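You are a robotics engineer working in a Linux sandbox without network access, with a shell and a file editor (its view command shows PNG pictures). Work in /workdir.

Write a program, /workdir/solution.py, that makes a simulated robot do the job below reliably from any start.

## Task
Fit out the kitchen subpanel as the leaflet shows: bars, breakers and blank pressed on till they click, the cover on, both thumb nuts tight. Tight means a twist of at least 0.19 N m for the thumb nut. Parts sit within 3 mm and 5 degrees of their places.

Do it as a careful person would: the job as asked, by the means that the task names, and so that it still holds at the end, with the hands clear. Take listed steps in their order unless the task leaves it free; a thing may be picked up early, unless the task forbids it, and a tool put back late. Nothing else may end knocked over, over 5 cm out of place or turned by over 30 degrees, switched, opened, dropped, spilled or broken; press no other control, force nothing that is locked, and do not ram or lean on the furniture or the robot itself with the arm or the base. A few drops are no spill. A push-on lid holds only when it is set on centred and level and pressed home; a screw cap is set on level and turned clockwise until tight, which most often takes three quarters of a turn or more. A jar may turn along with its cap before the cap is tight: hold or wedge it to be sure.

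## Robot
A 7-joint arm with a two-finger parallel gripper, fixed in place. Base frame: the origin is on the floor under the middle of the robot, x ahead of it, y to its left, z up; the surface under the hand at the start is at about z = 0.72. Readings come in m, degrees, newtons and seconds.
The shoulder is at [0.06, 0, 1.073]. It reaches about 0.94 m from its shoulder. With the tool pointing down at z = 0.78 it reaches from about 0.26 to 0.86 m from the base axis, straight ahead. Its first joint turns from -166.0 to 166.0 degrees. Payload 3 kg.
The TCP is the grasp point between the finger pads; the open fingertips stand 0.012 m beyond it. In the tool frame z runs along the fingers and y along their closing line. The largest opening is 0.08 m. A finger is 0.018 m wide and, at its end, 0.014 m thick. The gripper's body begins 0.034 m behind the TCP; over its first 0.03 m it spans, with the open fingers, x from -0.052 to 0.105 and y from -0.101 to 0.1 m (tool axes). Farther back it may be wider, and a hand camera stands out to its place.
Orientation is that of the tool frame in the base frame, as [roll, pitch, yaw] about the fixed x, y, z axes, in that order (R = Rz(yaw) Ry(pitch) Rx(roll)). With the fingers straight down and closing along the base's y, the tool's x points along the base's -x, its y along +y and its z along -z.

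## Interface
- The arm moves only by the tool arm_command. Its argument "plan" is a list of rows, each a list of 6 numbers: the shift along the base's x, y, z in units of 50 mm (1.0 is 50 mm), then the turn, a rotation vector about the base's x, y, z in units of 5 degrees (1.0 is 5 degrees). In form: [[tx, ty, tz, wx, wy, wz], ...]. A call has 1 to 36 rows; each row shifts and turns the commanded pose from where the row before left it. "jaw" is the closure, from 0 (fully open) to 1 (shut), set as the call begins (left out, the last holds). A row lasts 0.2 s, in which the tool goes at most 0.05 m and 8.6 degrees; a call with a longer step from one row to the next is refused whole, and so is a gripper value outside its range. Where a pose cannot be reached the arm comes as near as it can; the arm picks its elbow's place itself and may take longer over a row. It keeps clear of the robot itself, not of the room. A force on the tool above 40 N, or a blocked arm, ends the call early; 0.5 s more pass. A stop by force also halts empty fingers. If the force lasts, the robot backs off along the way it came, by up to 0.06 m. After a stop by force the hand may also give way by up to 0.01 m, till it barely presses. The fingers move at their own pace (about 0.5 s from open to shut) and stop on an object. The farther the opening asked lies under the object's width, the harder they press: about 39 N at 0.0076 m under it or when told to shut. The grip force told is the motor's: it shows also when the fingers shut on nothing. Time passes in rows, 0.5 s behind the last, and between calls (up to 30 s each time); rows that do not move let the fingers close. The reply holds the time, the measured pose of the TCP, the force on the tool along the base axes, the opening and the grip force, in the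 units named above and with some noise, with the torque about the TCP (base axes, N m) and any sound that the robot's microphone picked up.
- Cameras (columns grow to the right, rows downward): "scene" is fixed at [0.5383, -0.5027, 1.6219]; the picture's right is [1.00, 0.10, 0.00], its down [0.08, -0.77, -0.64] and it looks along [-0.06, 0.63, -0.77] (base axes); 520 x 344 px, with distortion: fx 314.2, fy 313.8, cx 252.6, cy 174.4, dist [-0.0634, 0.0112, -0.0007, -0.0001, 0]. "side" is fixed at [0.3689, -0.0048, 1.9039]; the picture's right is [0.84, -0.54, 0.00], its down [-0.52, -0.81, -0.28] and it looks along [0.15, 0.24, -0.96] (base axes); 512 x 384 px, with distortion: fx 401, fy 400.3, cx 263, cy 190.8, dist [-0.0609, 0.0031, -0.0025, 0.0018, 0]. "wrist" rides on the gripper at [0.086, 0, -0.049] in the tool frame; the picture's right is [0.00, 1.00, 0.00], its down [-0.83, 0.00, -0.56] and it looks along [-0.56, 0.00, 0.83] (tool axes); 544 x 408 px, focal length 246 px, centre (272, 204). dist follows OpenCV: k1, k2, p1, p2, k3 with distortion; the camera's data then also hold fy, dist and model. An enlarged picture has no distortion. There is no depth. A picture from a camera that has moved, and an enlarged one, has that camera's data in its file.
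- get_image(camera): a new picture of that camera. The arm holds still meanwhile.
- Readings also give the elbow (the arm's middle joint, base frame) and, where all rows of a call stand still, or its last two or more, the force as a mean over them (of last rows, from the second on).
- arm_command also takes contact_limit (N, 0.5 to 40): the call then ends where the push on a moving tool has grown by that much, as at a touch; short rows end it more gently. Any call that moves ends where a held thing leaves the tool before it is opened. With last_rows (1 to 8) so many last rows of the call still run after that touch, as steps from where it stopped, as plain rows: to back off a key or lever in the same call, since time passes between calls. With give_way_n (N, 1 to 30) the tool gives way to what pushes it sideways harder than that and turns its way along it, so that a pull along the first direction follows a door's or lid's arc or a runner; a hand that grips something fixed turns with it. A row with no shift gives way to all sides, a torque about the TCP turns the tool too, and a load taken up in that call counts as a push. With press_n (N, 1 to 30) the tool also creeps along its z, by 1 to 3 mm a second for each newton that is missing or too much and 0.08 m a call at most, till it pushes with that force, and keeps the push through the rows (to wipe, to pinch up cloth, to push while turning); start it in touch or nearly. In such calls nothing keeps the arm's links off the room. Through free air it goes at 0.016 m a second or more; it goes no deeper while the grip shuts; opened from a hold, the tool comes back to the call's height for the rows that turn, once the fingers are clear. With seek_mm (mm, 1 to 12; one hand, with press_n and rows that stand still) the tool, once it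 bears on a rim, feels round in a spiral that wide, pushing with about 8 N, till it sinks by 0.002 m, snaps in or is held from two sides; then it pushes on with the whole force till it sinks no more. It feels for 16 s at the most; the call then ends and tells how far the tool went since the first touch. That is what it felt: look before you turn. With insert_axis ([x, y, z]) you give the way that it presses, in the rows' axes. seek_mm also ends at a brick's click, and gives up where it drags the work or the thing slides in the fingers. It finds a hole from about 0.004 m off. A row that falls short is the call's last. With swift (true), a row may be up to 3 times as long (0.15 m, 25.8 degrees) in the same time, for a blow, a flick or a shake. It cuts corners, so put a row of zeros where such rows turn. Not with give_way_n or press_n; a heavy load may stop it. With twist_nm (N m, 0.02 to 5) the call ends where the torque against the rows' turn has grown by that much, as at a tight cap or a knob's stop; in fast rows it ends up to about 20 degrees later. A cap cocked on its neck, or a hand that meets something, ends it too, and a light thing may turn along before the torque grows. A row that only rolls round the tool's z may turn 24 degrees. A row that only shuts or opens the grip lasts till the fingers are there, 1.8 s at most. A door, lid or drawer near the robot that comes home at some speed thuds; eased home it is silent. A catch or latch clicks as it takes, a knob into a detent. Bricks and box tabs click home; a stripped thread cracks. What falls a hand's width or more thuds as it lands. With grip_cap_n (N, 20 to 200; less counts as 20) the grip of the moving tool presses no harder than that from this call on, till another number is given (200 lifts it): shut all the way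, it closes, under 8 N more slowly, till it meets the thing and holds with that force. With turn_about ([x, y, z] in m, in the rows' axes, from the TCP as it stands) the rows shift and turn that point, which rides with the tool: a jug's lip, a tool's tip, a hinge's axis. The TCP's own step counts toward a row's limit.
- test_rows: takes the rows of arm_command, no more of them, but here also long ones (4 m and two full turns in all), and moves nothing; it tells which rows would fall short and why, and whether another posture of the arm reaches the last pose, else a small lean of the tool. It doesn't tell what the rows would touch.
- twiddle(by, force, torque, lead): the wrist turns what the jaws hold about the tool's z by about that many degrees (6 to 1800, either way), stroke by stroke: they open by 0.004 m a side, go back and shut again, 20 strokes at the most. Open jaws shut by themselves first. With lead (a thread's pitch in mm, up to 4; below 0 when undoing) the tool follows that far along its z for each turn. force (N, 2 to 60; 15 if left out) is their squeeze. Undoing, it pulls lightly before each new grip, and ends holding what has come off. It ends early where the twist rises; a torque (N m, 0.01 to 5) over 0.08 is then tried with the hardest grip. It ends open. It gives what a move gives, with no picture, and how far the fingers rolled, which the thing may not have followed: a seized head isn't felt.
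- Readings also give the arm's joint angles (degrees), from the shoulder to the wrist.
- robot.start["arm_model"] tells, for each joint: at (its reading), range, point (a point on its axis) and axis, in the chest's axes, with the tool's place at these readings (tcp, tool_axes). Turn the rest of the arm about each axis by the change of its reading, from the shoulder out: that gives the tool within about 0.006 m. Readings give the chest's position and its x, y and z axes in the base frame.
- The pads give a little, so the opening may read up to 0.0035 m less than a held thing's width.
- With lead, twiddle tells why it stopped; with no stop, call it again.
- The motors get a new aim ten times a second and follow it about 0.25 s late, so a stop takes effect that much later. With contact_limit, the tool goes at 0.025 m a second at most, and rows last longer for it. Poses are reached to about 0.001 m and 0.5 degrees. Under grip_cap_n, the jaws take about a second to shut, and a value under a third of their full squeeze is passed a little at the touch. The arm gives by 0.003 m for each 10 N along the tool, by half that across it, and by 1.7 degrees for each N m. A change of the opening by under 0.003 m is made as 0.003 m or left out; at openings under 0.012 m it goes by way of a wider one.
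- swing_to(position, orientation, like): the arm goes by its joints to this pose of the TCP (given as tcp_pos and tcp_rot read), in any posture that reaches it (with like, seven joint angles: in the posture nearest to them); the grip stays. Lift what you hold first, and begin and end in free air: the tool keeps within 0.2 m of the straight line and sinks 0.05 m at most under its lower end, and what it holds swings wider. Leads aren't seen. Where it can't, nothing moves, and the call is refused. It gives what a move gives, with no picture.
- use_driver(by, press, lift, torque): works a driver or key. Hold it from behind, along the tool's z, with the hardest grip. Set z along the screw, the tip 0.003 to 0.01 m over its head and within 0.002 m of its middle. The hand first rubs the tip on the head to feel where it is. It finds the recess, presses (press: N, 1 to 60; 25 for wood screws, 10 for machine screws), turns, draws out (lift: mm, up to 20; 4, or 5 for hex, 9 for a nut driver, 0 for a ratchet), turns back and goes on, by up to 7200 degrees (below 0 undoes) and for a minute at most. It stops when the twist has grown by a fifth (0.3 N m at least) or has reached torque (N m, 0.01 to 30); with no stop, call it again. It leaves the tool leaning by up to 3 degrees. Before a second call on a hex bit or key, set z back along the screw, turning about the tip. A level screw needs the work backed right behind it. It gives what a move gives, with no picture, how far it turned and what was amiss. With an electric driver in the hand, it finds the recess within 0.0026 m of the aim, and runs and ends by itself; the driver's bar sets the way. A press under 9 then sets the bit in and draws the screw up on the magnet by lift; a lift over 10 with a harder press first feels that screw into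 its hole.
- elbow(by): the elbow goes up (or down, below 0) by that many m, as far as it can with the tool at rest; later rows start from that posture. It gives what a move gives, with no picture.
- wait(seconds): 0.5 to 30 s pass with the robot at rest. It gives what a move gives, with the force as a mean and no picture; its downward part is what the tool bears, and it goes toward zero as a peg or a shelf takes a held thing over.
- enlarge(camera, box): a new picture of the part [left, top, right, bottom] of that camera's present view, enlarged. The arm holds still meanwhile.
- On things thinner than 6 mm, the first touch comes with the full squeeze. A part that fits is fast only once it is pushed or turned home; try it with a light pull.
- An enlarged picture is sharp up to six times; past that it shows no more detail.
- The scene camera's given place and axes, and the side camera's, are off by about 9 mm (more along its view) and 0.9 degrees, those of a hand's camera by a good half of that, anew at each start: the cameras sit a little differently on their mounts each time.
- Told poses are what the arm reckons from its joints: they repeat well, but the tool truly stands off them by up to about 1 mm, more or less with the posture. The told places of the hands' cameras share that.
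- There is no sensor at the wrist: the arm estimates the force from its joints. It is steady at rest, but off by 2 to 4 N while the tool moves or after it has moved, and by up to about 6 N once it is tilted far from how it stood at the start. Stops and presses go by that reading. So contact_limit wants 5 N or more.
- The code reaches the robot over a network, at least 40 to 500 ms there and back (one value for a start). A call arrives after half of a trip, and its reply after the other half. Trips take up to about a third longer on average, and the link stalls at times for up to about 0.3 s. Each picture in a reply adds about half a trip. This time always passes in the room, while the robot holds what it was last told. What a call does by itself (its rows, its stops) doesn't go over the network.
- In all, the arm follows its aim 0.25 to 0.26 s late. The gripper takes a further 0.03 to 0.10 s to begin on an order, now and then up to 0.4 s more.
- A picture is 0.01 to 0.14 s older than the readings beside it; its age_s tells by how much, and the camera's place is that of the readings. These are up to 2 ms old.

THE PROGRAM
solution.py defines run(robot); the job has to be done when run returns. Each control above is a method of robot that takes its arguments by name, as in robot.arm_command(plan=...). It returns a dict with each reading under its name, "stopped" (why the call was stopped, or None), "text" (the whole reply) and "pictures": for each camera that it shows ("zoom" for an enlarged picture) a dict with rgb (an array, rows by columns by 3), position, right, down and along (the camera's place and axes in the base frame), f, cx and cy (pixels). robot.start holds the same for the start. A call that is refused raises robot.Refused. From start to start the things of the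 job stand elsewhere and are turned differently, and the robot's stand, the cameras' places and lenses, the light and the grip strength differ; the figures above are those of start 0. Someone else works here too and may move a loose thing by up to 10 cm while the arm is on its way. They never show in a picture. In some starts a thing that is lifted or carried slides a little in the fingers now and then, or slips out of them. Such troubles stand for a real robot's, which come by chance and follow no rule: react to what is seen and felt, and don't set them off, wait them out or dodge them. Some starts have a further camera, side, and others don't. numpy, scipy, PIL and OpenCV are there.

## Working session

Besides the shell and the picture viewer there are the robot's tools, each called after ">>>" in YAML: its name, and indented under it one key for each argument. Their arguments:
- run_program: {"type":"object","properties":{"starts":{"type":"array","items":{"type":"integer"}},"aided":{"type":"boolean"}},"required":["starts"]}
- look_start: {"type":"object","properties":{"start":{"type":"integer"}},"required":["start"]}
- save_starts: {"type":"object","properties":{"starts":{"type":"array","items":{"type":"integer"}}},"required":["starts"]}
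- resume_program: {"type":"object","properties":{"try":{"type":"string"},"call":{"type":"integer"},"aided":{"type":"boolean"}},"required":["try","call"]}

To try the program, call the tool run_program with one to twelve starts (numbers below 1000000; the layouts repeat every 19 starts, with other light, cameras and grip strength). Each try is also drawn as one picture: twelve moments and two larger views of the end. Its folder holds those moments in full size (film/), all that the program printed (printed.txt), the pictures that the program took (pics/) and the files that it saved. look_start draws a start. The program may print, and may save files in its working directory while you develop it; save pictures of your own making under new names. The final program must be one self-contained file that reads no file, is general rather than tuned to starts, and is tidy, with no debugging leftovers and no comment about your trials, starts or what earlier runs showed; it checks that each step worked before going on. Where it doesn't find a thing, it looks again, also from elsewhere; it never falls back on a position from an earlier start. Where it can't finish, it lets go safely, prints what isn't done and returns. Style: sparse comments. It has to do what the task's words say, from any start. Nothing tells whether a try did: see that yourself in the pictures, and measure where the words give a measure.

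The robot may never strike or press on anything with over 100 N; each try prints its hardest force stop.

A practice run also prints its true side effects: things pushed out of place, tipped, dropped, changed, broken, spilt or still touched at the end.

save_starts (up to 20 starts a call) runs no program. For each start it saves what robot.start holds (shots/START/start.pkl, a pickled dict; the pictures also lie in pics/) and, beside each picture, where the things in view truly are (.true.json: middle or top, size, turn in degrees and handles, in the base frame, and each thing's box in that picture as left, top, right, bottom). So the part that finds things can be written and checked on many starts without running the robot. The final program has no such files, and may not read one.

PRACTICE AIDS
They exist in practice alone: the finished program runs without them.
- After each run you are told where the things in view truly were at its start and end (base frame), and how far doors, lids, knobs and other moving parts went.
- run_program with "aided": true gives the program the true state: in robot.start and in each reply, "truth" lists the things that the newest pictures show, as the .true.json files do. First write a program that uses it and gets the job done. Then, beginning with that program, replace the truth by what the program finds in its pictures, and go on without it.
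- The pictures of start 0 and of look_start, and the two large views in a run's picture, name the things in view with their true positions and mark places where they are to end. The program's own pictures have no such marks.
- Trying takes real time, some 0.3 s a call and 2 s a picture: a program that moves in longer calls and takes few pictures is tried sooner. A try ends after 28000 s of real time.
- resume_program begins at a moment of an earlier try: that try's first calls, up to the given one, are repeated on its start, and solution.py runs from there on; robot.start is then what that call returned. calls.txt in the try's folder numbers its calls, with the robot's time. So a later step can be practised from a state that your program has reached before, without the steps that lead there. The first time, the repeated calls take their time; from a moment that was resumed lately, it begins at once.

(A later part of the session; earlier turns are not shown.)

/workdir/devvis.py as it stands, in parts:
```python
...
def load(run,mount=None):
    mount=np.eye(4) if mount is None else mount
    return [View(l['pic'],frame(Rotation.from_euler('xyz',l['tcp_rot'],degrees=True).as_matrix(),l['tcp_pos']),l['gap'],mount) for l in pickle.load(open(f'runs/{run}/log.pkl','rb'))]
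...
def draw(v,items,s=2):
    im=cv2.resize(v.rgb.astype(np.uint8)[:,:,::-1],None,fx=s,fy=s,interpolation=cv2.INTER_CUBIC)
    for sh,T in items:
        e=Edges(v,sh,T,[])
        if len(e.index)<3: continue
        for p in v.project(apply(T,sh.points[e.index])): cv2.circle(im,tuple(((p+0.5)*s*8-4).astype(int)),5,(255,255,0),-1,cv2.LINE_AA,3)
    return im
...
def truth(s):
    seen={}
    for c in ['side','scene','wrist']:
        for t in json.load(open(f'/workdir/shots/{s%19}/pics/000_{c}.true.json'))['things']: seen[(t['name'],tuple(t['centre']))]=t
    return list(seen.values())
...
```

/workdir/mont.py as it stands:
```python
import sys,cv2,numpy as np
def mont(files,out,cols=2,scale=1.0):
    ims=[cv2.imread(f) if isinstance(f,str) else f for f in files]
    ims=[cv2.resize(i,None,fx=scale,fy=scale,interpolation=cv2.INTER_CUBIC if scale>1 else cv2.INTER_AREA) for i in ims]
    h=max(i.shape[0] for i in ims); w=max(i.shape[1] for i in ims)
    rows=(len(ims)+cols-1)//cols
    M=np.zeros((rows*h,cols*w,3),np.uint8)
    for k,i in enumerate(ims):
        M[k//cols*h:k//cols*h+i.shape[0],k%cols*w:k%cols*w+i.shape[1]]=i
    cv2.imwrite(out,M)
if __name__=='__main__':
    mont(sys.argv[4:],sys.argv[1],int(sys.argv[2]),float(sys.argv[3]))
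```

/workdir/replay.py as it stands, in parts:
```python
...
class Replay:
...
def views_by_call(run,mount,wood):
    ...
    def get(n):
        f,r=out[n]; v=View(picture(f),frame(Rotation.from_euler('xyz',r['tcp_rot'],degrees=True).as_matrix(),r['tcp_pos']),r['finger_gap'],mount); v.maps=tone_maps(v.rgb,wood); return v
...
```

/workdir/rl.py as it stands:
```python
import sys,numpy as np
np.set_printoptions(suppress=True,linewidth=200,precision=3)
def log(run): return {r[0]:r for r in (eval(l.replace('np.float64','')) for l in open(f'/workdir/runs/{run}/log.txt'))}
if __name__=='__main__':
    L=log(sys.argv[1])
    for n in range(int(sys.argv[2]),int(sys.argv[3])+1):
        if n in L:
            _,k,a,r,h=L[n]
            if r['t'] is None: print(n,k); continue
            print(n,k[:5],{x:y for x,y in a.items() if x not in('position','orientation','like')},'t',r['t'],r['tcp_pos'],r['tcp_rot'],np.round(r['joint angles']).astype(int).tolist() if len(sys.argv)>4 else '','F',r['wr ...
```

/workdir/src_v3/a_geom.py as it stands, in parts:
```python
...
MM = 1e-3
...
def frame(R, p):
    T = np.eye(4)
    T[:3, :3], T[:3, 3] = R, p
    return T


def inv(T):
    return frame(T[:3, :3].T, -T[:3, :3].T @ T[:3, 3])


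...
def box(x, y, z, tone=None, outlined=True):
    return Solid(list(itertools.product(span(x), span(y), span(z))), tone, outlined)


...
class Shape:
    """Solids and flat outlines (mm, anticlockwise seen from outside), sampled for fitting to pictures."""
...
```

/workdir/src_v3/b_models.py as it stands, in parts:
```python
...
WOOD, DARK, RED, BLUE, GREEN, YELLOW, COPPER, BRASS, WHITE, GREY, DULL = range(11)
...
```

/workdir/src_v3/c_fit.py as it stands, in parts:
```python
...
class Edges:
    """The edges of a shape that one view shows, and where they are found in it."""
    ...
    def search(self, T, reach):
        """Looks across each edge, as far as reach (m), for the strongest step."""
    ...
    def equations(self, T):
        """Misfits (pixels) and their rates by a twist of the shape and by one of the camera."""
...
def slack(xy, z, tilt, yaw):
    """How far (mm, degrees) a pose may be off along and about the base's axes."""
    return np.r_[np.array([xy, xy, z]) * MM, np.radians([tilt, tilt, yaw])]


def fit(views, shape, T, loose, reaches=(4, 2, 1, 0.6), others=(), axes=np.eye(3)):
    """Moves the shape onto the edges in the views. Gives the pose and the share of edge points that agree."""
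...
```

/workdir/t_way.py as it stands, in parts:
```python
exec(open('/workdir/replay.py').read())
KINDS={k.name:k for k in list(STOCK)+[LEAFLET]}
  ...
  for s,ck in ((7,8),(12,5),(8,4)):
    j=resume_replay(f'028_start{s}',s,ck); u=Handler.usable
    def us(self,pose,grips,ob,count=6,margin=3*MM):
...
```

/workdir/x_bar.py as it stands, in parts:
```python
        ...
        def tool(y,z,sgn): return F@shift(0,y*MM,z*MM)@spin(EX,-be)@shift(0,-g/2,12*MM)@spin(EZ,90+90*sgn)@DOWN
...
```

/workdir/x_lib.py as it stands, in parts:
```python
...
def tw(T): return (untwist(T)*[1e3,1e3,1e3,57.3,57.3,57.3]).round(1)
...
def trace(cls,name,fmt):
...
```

View /workdir/v/a.png

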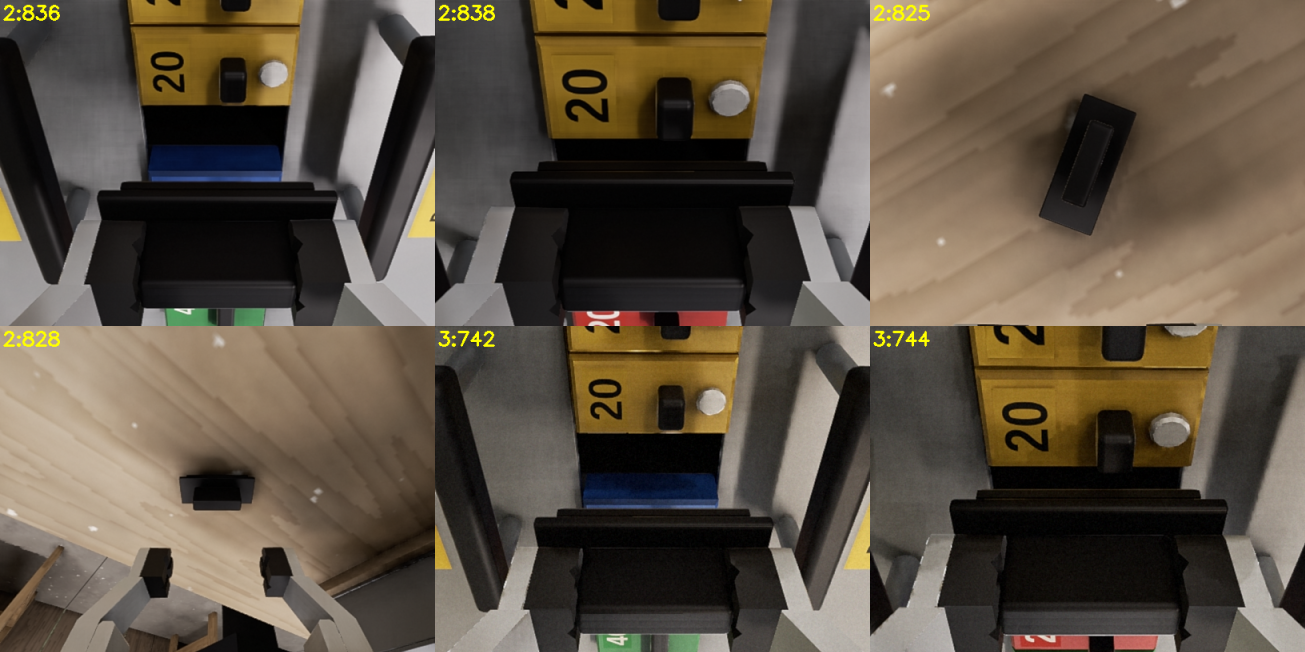

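```bash
cd /workdir && cat > t_blank.py <<'EOF'
exec(open('/workdir/replay.py').read())
import re
D=[]
for s in (2,3,4,5,6,8,9,11,12):
    run=f'028_start{s}'; L=pickle.load(open(f'runs/{run}/ck_12.pkl','rb')); get,ns=views_by_call(run,L['mount'],L['wood'])
    tr=open(f'runs/{run}/trace.txt').read().split('\nblank\n')[1].split('\n')
    k=max(i for i,l in enumerate(tr) if 'take' in l); ni=int(tr[k-1].split(' n')[-1]); nt=int(tr[k].split(' n')[-1])
    if 'tilt 0' not in tr[k]: continue
    log=rl.log(run); ng=max(n for n in log if n<=nt and log[n][2].get('jaw')==1.0); r=log[ng][3]
    G=frame(Rotation.from_euler('xyz',r['tcp_rot'],degrees=True).as_matrix(),r['tcp_pos'])
    bench=[get(n) for n in ns if ni-1<=n<=nt]; hand=[get(n) for n in ns if n>nt][:2]
    low=21 if G[2,3]-L['panel'][2,3]<0.024 else 27
    T=G@inv(frame(np.diag([-1,1,-1.]),[0,0,low*MM])); T[2,3]=L['panel'][2,3]
    for v in hand:
        M=G@inv(v.tool); v.told=M@v.told; v.tool=G
    D.append((s,T,bench,hand))
def model(p): return Shape([box(p[0],p[1],(0,p[4]+0.5),DARK),box(p[2],p[3],(p[4],p[5]),DARK),box(p[6],p[7],(p[5]-.5,p[8]),DARK)],step=1.2,patch=6)
def report(sh):
    for s,T,b,h in D:
        U,a=fit(b,sh,T,slack(10,.1,.03,10),(2,1,.6)); out=[]
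        for v in h:
            W,c=fit([v],sh,U,np.r_[np.array([5,.5,5])*MM,np.radians([.5,.5,1.5])],(3,2,1,.6),(),v.tool[:3,:3]); out+=[tw(inv(v.tool)@W@inv(U)@v.tool)[[0,1,2,4]],round(c,2)]
        print(s,round(a,2),*out)
p=np.array([10.8,22.4,11.8,27.8,4,6.5,4.9,16.7,23.3]); report(model(p))
def cost(p):
    sh=model(p); c=0
    for s,T,b,h in D:
        if s==5: continue
        U,a=fit(b,sh,T,slack(10,.1,.03,10),(1.5,.8))
        for v in b[1:]+h:
            e=Edges(v,sh,U,()); e.search(U,1.5*MM); m=e.equations(U)[0]/e.scale/MM
            c-=(np.exp(-.5*(m/.35)**2)*e.weight).mean()
    return c
best=cost(p)
for step in (.6,.3,.15):
    for i in range(9):
        for d in (step,-step):
            while True:
                q=p.copy(); q[i]+=d; c=cost(q)
                if c<best-1e-3: best,p=c,q
                else: break
    print(step,best,p)
report(model(p))
s,T,b,h=D[0]; sh=model(p); U,a=fit(b,sh,T,slack(10,.1,.03,10),(2,1,.6))
mont([draw(v,[(sh,U)]) for v in (b[1],h[0])],'v/a.png',2,0.7)
EOF
time python3 t_blank.py
```

```text
2 0.73 [-1.14 -0.02  2.55 -0.04] 0.92 [-0.54  0.04  2.15 -0.07] 0.94
3 0.69 [0.98 0.01 0.32 0.03] 0.82 [ 2.2  -0.12 -0.97  0.01] 0.81
4 0.77 [ 2.07  0.05 -0.05  0.04] 0.91 [ 2.17 -0.1  -0.42  0.04] 0.83
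5 0.47 [ 1.14  0.04 -1.91  0.02] 0.6 [ 0.91  0.02 -1.83  0.02] 0.63
6 0.69 [-0.82  0.01  2.39  0.04] 0.94 [-0.02  0.07  1.72  0.02] 0.94
8 0.59 [-1.64  0.01  2.24  0.03] 0.95 [-0.51  0.03  1.68 -0.01] 0.89
9 0.75 [ 1.35 -0.08 -0.1   0.01] 0.87 [-0.53 -0.06  1.5  -0.02] 0.92
11 0.51 [-1.91 -0.03  1.92  0.04] 0.97 [-1.41 -0.16  1.73  0.02] 0.99
12 0.73 [ 0.74 -0.07  0.58 -0.03] 0.81 [ 2.07 -0.02 -0.51  0.03] 0.84
0.6 -19.360691034034343 [12.  23.  11.8 27.2  5.2  5.9  5.5 16.7 22.7]
0.3 -20.263553381571125 [12.  22.7 11.8 27.5  5.2  5.9  5.2 16.4 23. ]
0.15 -21.49279476224007 [12.   22.7  11.95 27.5   4.45  5.45  5.35 16.4  22.85]
2 0.85 [-0.37 -0.    0.37 -0.01] 0.83 [-3.22  0.01  3.37 -0.05] 0.75
3 0.76 [-0.14 -0.12  0.3   0.01] 0.86 [-0.26 -0.01 -0.12  0.01] 0.91
4 0.79 [ 0.58 -0.1   0.02  0.03] 0.89 [ 0.23 -0.04 -0.1   0.01] 0.88
5 0.79 [ 0.83  0.   -1.87  0.01] 0.6 [ 0.6  -0.01 -1.79  0.01] 0.63
6 0.82 [ 1.05  0.04 -0.32  0.01] 0.9 [-1.36 -0.03  1.74  0.01] 0.82
8 0.73 [ 0.06 -0.11  0.03  0.02] 0.94 [-1.32 -0.07  1.64 -0.  ] 0.85
9 0.82 [ 0.07 -0.07  0.09  0.03] 0.91 [ 0.34  0.   -0.6   0.02] 0.88
11 0.82 [ 0.69  0.05 -0.61  0.02] 0.89 [ 0.27 -0.01 -0.41  0.02] 0.91
12 0.77 [-0.8  -0.15  0.69  0.01] 0.92 [-0.38 -0.    0.13  0.02] 0.91
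real	0m16.709s
user	0m16.705s
sys	0m0.172s
```

View /workdir/v/a.png

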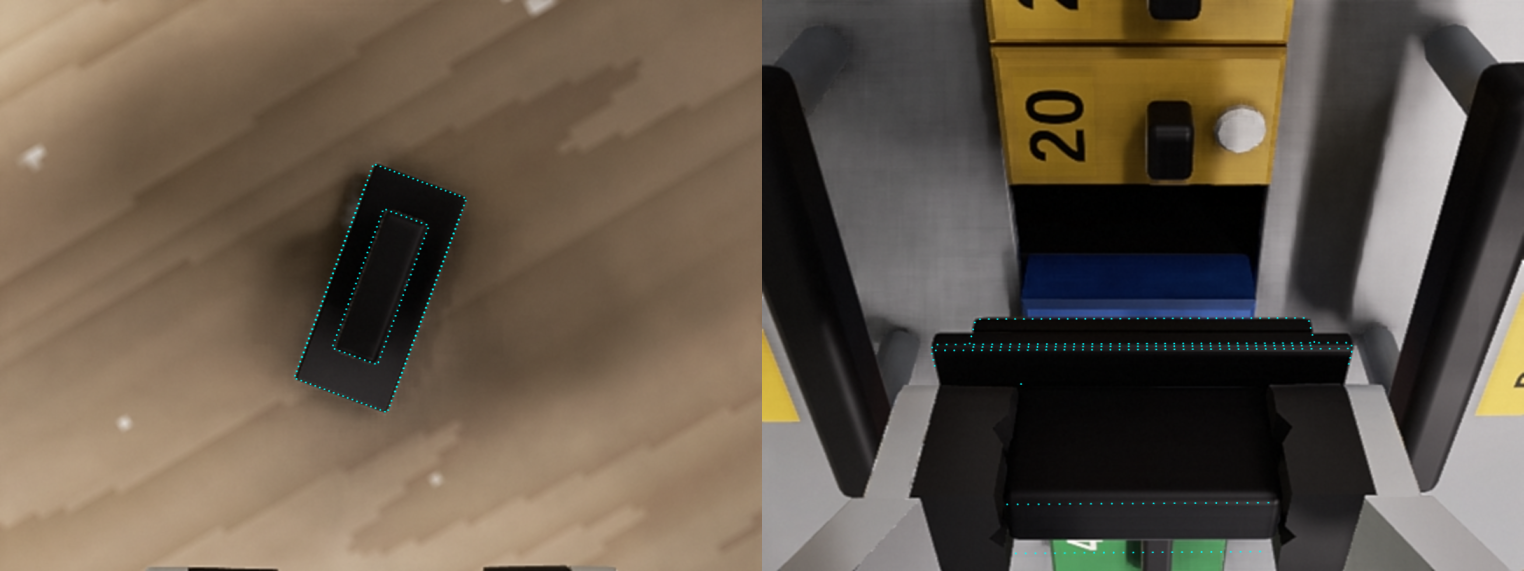

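```bash
cd /workdir && sed -i 's/^p=np.array(\[10.8.*$/p=np.array([11.8,22.7,12.1,27.5,3.2,6.2,4.4,16.4,22.8])/; s/for step in (.6,.3,.15)/for step in (.3,.15)/; s/np.array(\[5,.5,5\])\*MM/np.array([.4,.5,5])*MM/' t_blank.py && python3 t_blank.py
```

```text
0.3 -20.34607590117848 [11.8 22.7 12.4 27.5  3.2  6.2  4.4 16.4 21.9]
0.15 -20.517391922023336 [11.8  22.7  12.4  27.5   3.05  6.05  4.4  16.55 21.9 ]
2 0.69 [-0.05  0.01  0.04 -0.02] 0.94 [-0.03 -0.02 -0.1  -0.  ] 0.88
3 0.61 [-0.05  0.01 -0.11  0.05] 0.9 [-0.07 -0.03 -0.58  0.08] 0.93
4 0.67 [-0.14 -0.04  0.36  0.07] 0.95 [-0.04 -0.04  0.14 -0.02] 0.94
5 0.7 [0.   0.01 0.23 0.  ] 0.58 [-0.    0.    0.02 -0.  ] 0.6
6 0.72 [-0.12  0.09  0.5   0.03] 0.96 [ 0.08  0.05  0.27 -0.04] 0.96
8 0.72 [-0.22 -0.06  0.17  0.09] 0.98 [-0.05  0.04  0.17 -0.01] 0.93
9 0.63 [-0.16 -0.09  0.98  0.06] 0.99 [ 0.05 -0.12  0.47  0.  ] 0.97
11 0.74 [-0.15  0.03 -0.07  0.08] 0.99 [ 0.02  0.    0.01 -0.08] 0.98
12 0.7 [ 0.05  0.02 -0.39  0.03] 0.87 [-0.1   0.02 -0.39  0.08] 0.96
```

View /workdir/v/a.png

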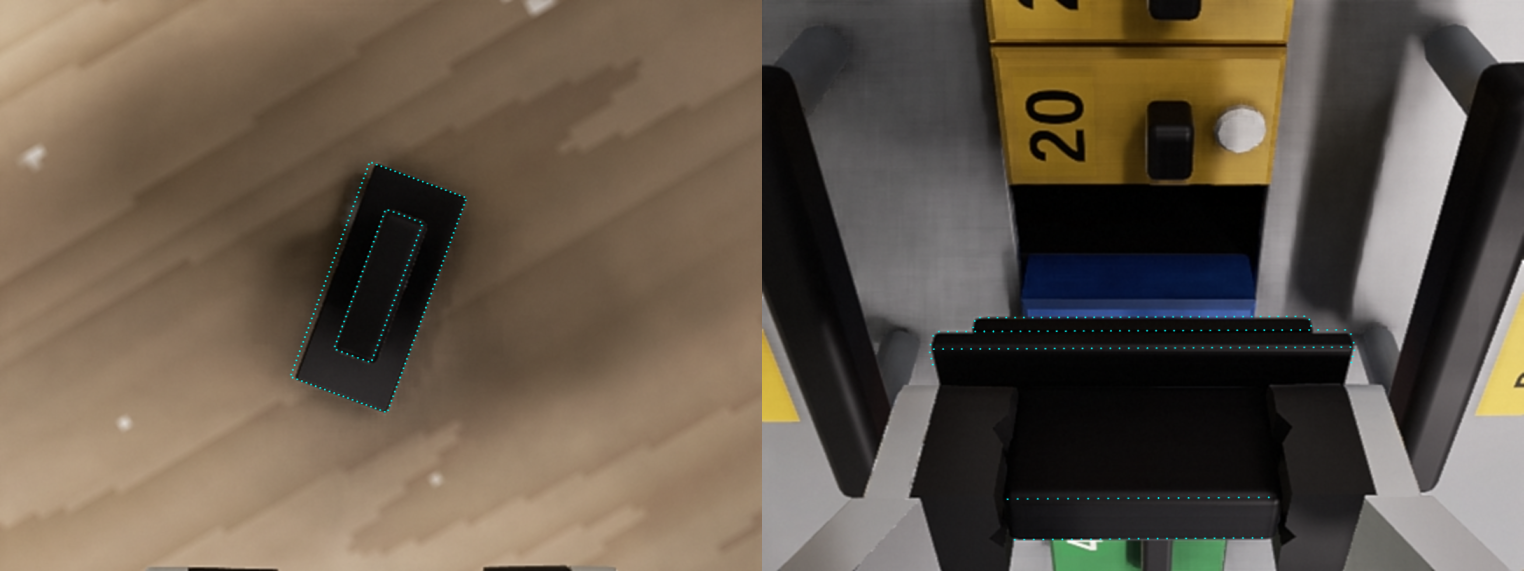

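```bash
cd /workdir && python3 - <<'EOF'
exec(open('devvis.py').read())
for t in truth(0):
    print({k:v for k,v in t.items() if k in('name','size','centre','turn')})
EOF
```

```text
{'name': 'subpanel cover', 'centre': [0.798, 0.002, 0.737], 'size': [0.31, 0.22, 0.035]}
{'name': 'neutral bar', 'centre': [0.277, 0.646, 0.728], 'size': [0.11, 0.016, 0.021]}
{'name': 'ground bar', 'centre': [0.174, 0.471, 0.728], 'size': [0.11, 0.016, 0.021]}
{'name': 'double breaker', 'centre': [0.545, 0.647, 0.745], 'size': [0.051, 0.076, 0.069]}
{'name': 'red breaker', 'centre': [0.62, 0.386, 0.754], 'size': [0.025, 0.076, 0.069]}
{'name': 'blue breaker', 'centre': [0.455, 0.519, 0.732], 'size': [0.025, 0.076, 0.069]}
{'name': 'yellow breaker', 'centre': [0.375, 0.183, 0.732], 'size': [0.025, 0.076, 0.069]}
{'name': 'yellow breaker', 'centre': [0.573, 0.489, 0.732], 'size': [0.025, 0.076, 0.069]}
{'name': 'red breaker', 'centre': [0.133, 0.593, 0.732], 'size': [0.025, 0.076, 0.069]}
{'name': 'blue breaker', 'centre': [0.256, 0.349, 0.732], 'size': [0.025, 0.076, 0.069]}
{'name': 'thumb nut', 'centre': [0.188, 0.385, 0.728], 'size': [0.027, 0.027, 0.016]}
{'name': 'thumb nut', 'centre': [0.53, 0.075, 0.728], 'size': [0.027, 0.027, 0.016]}
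{'name': 'filler blank', 'centre': [0.368, 0.381, 0.732], 'size': [0.024, 0.056, 0.024]}
```

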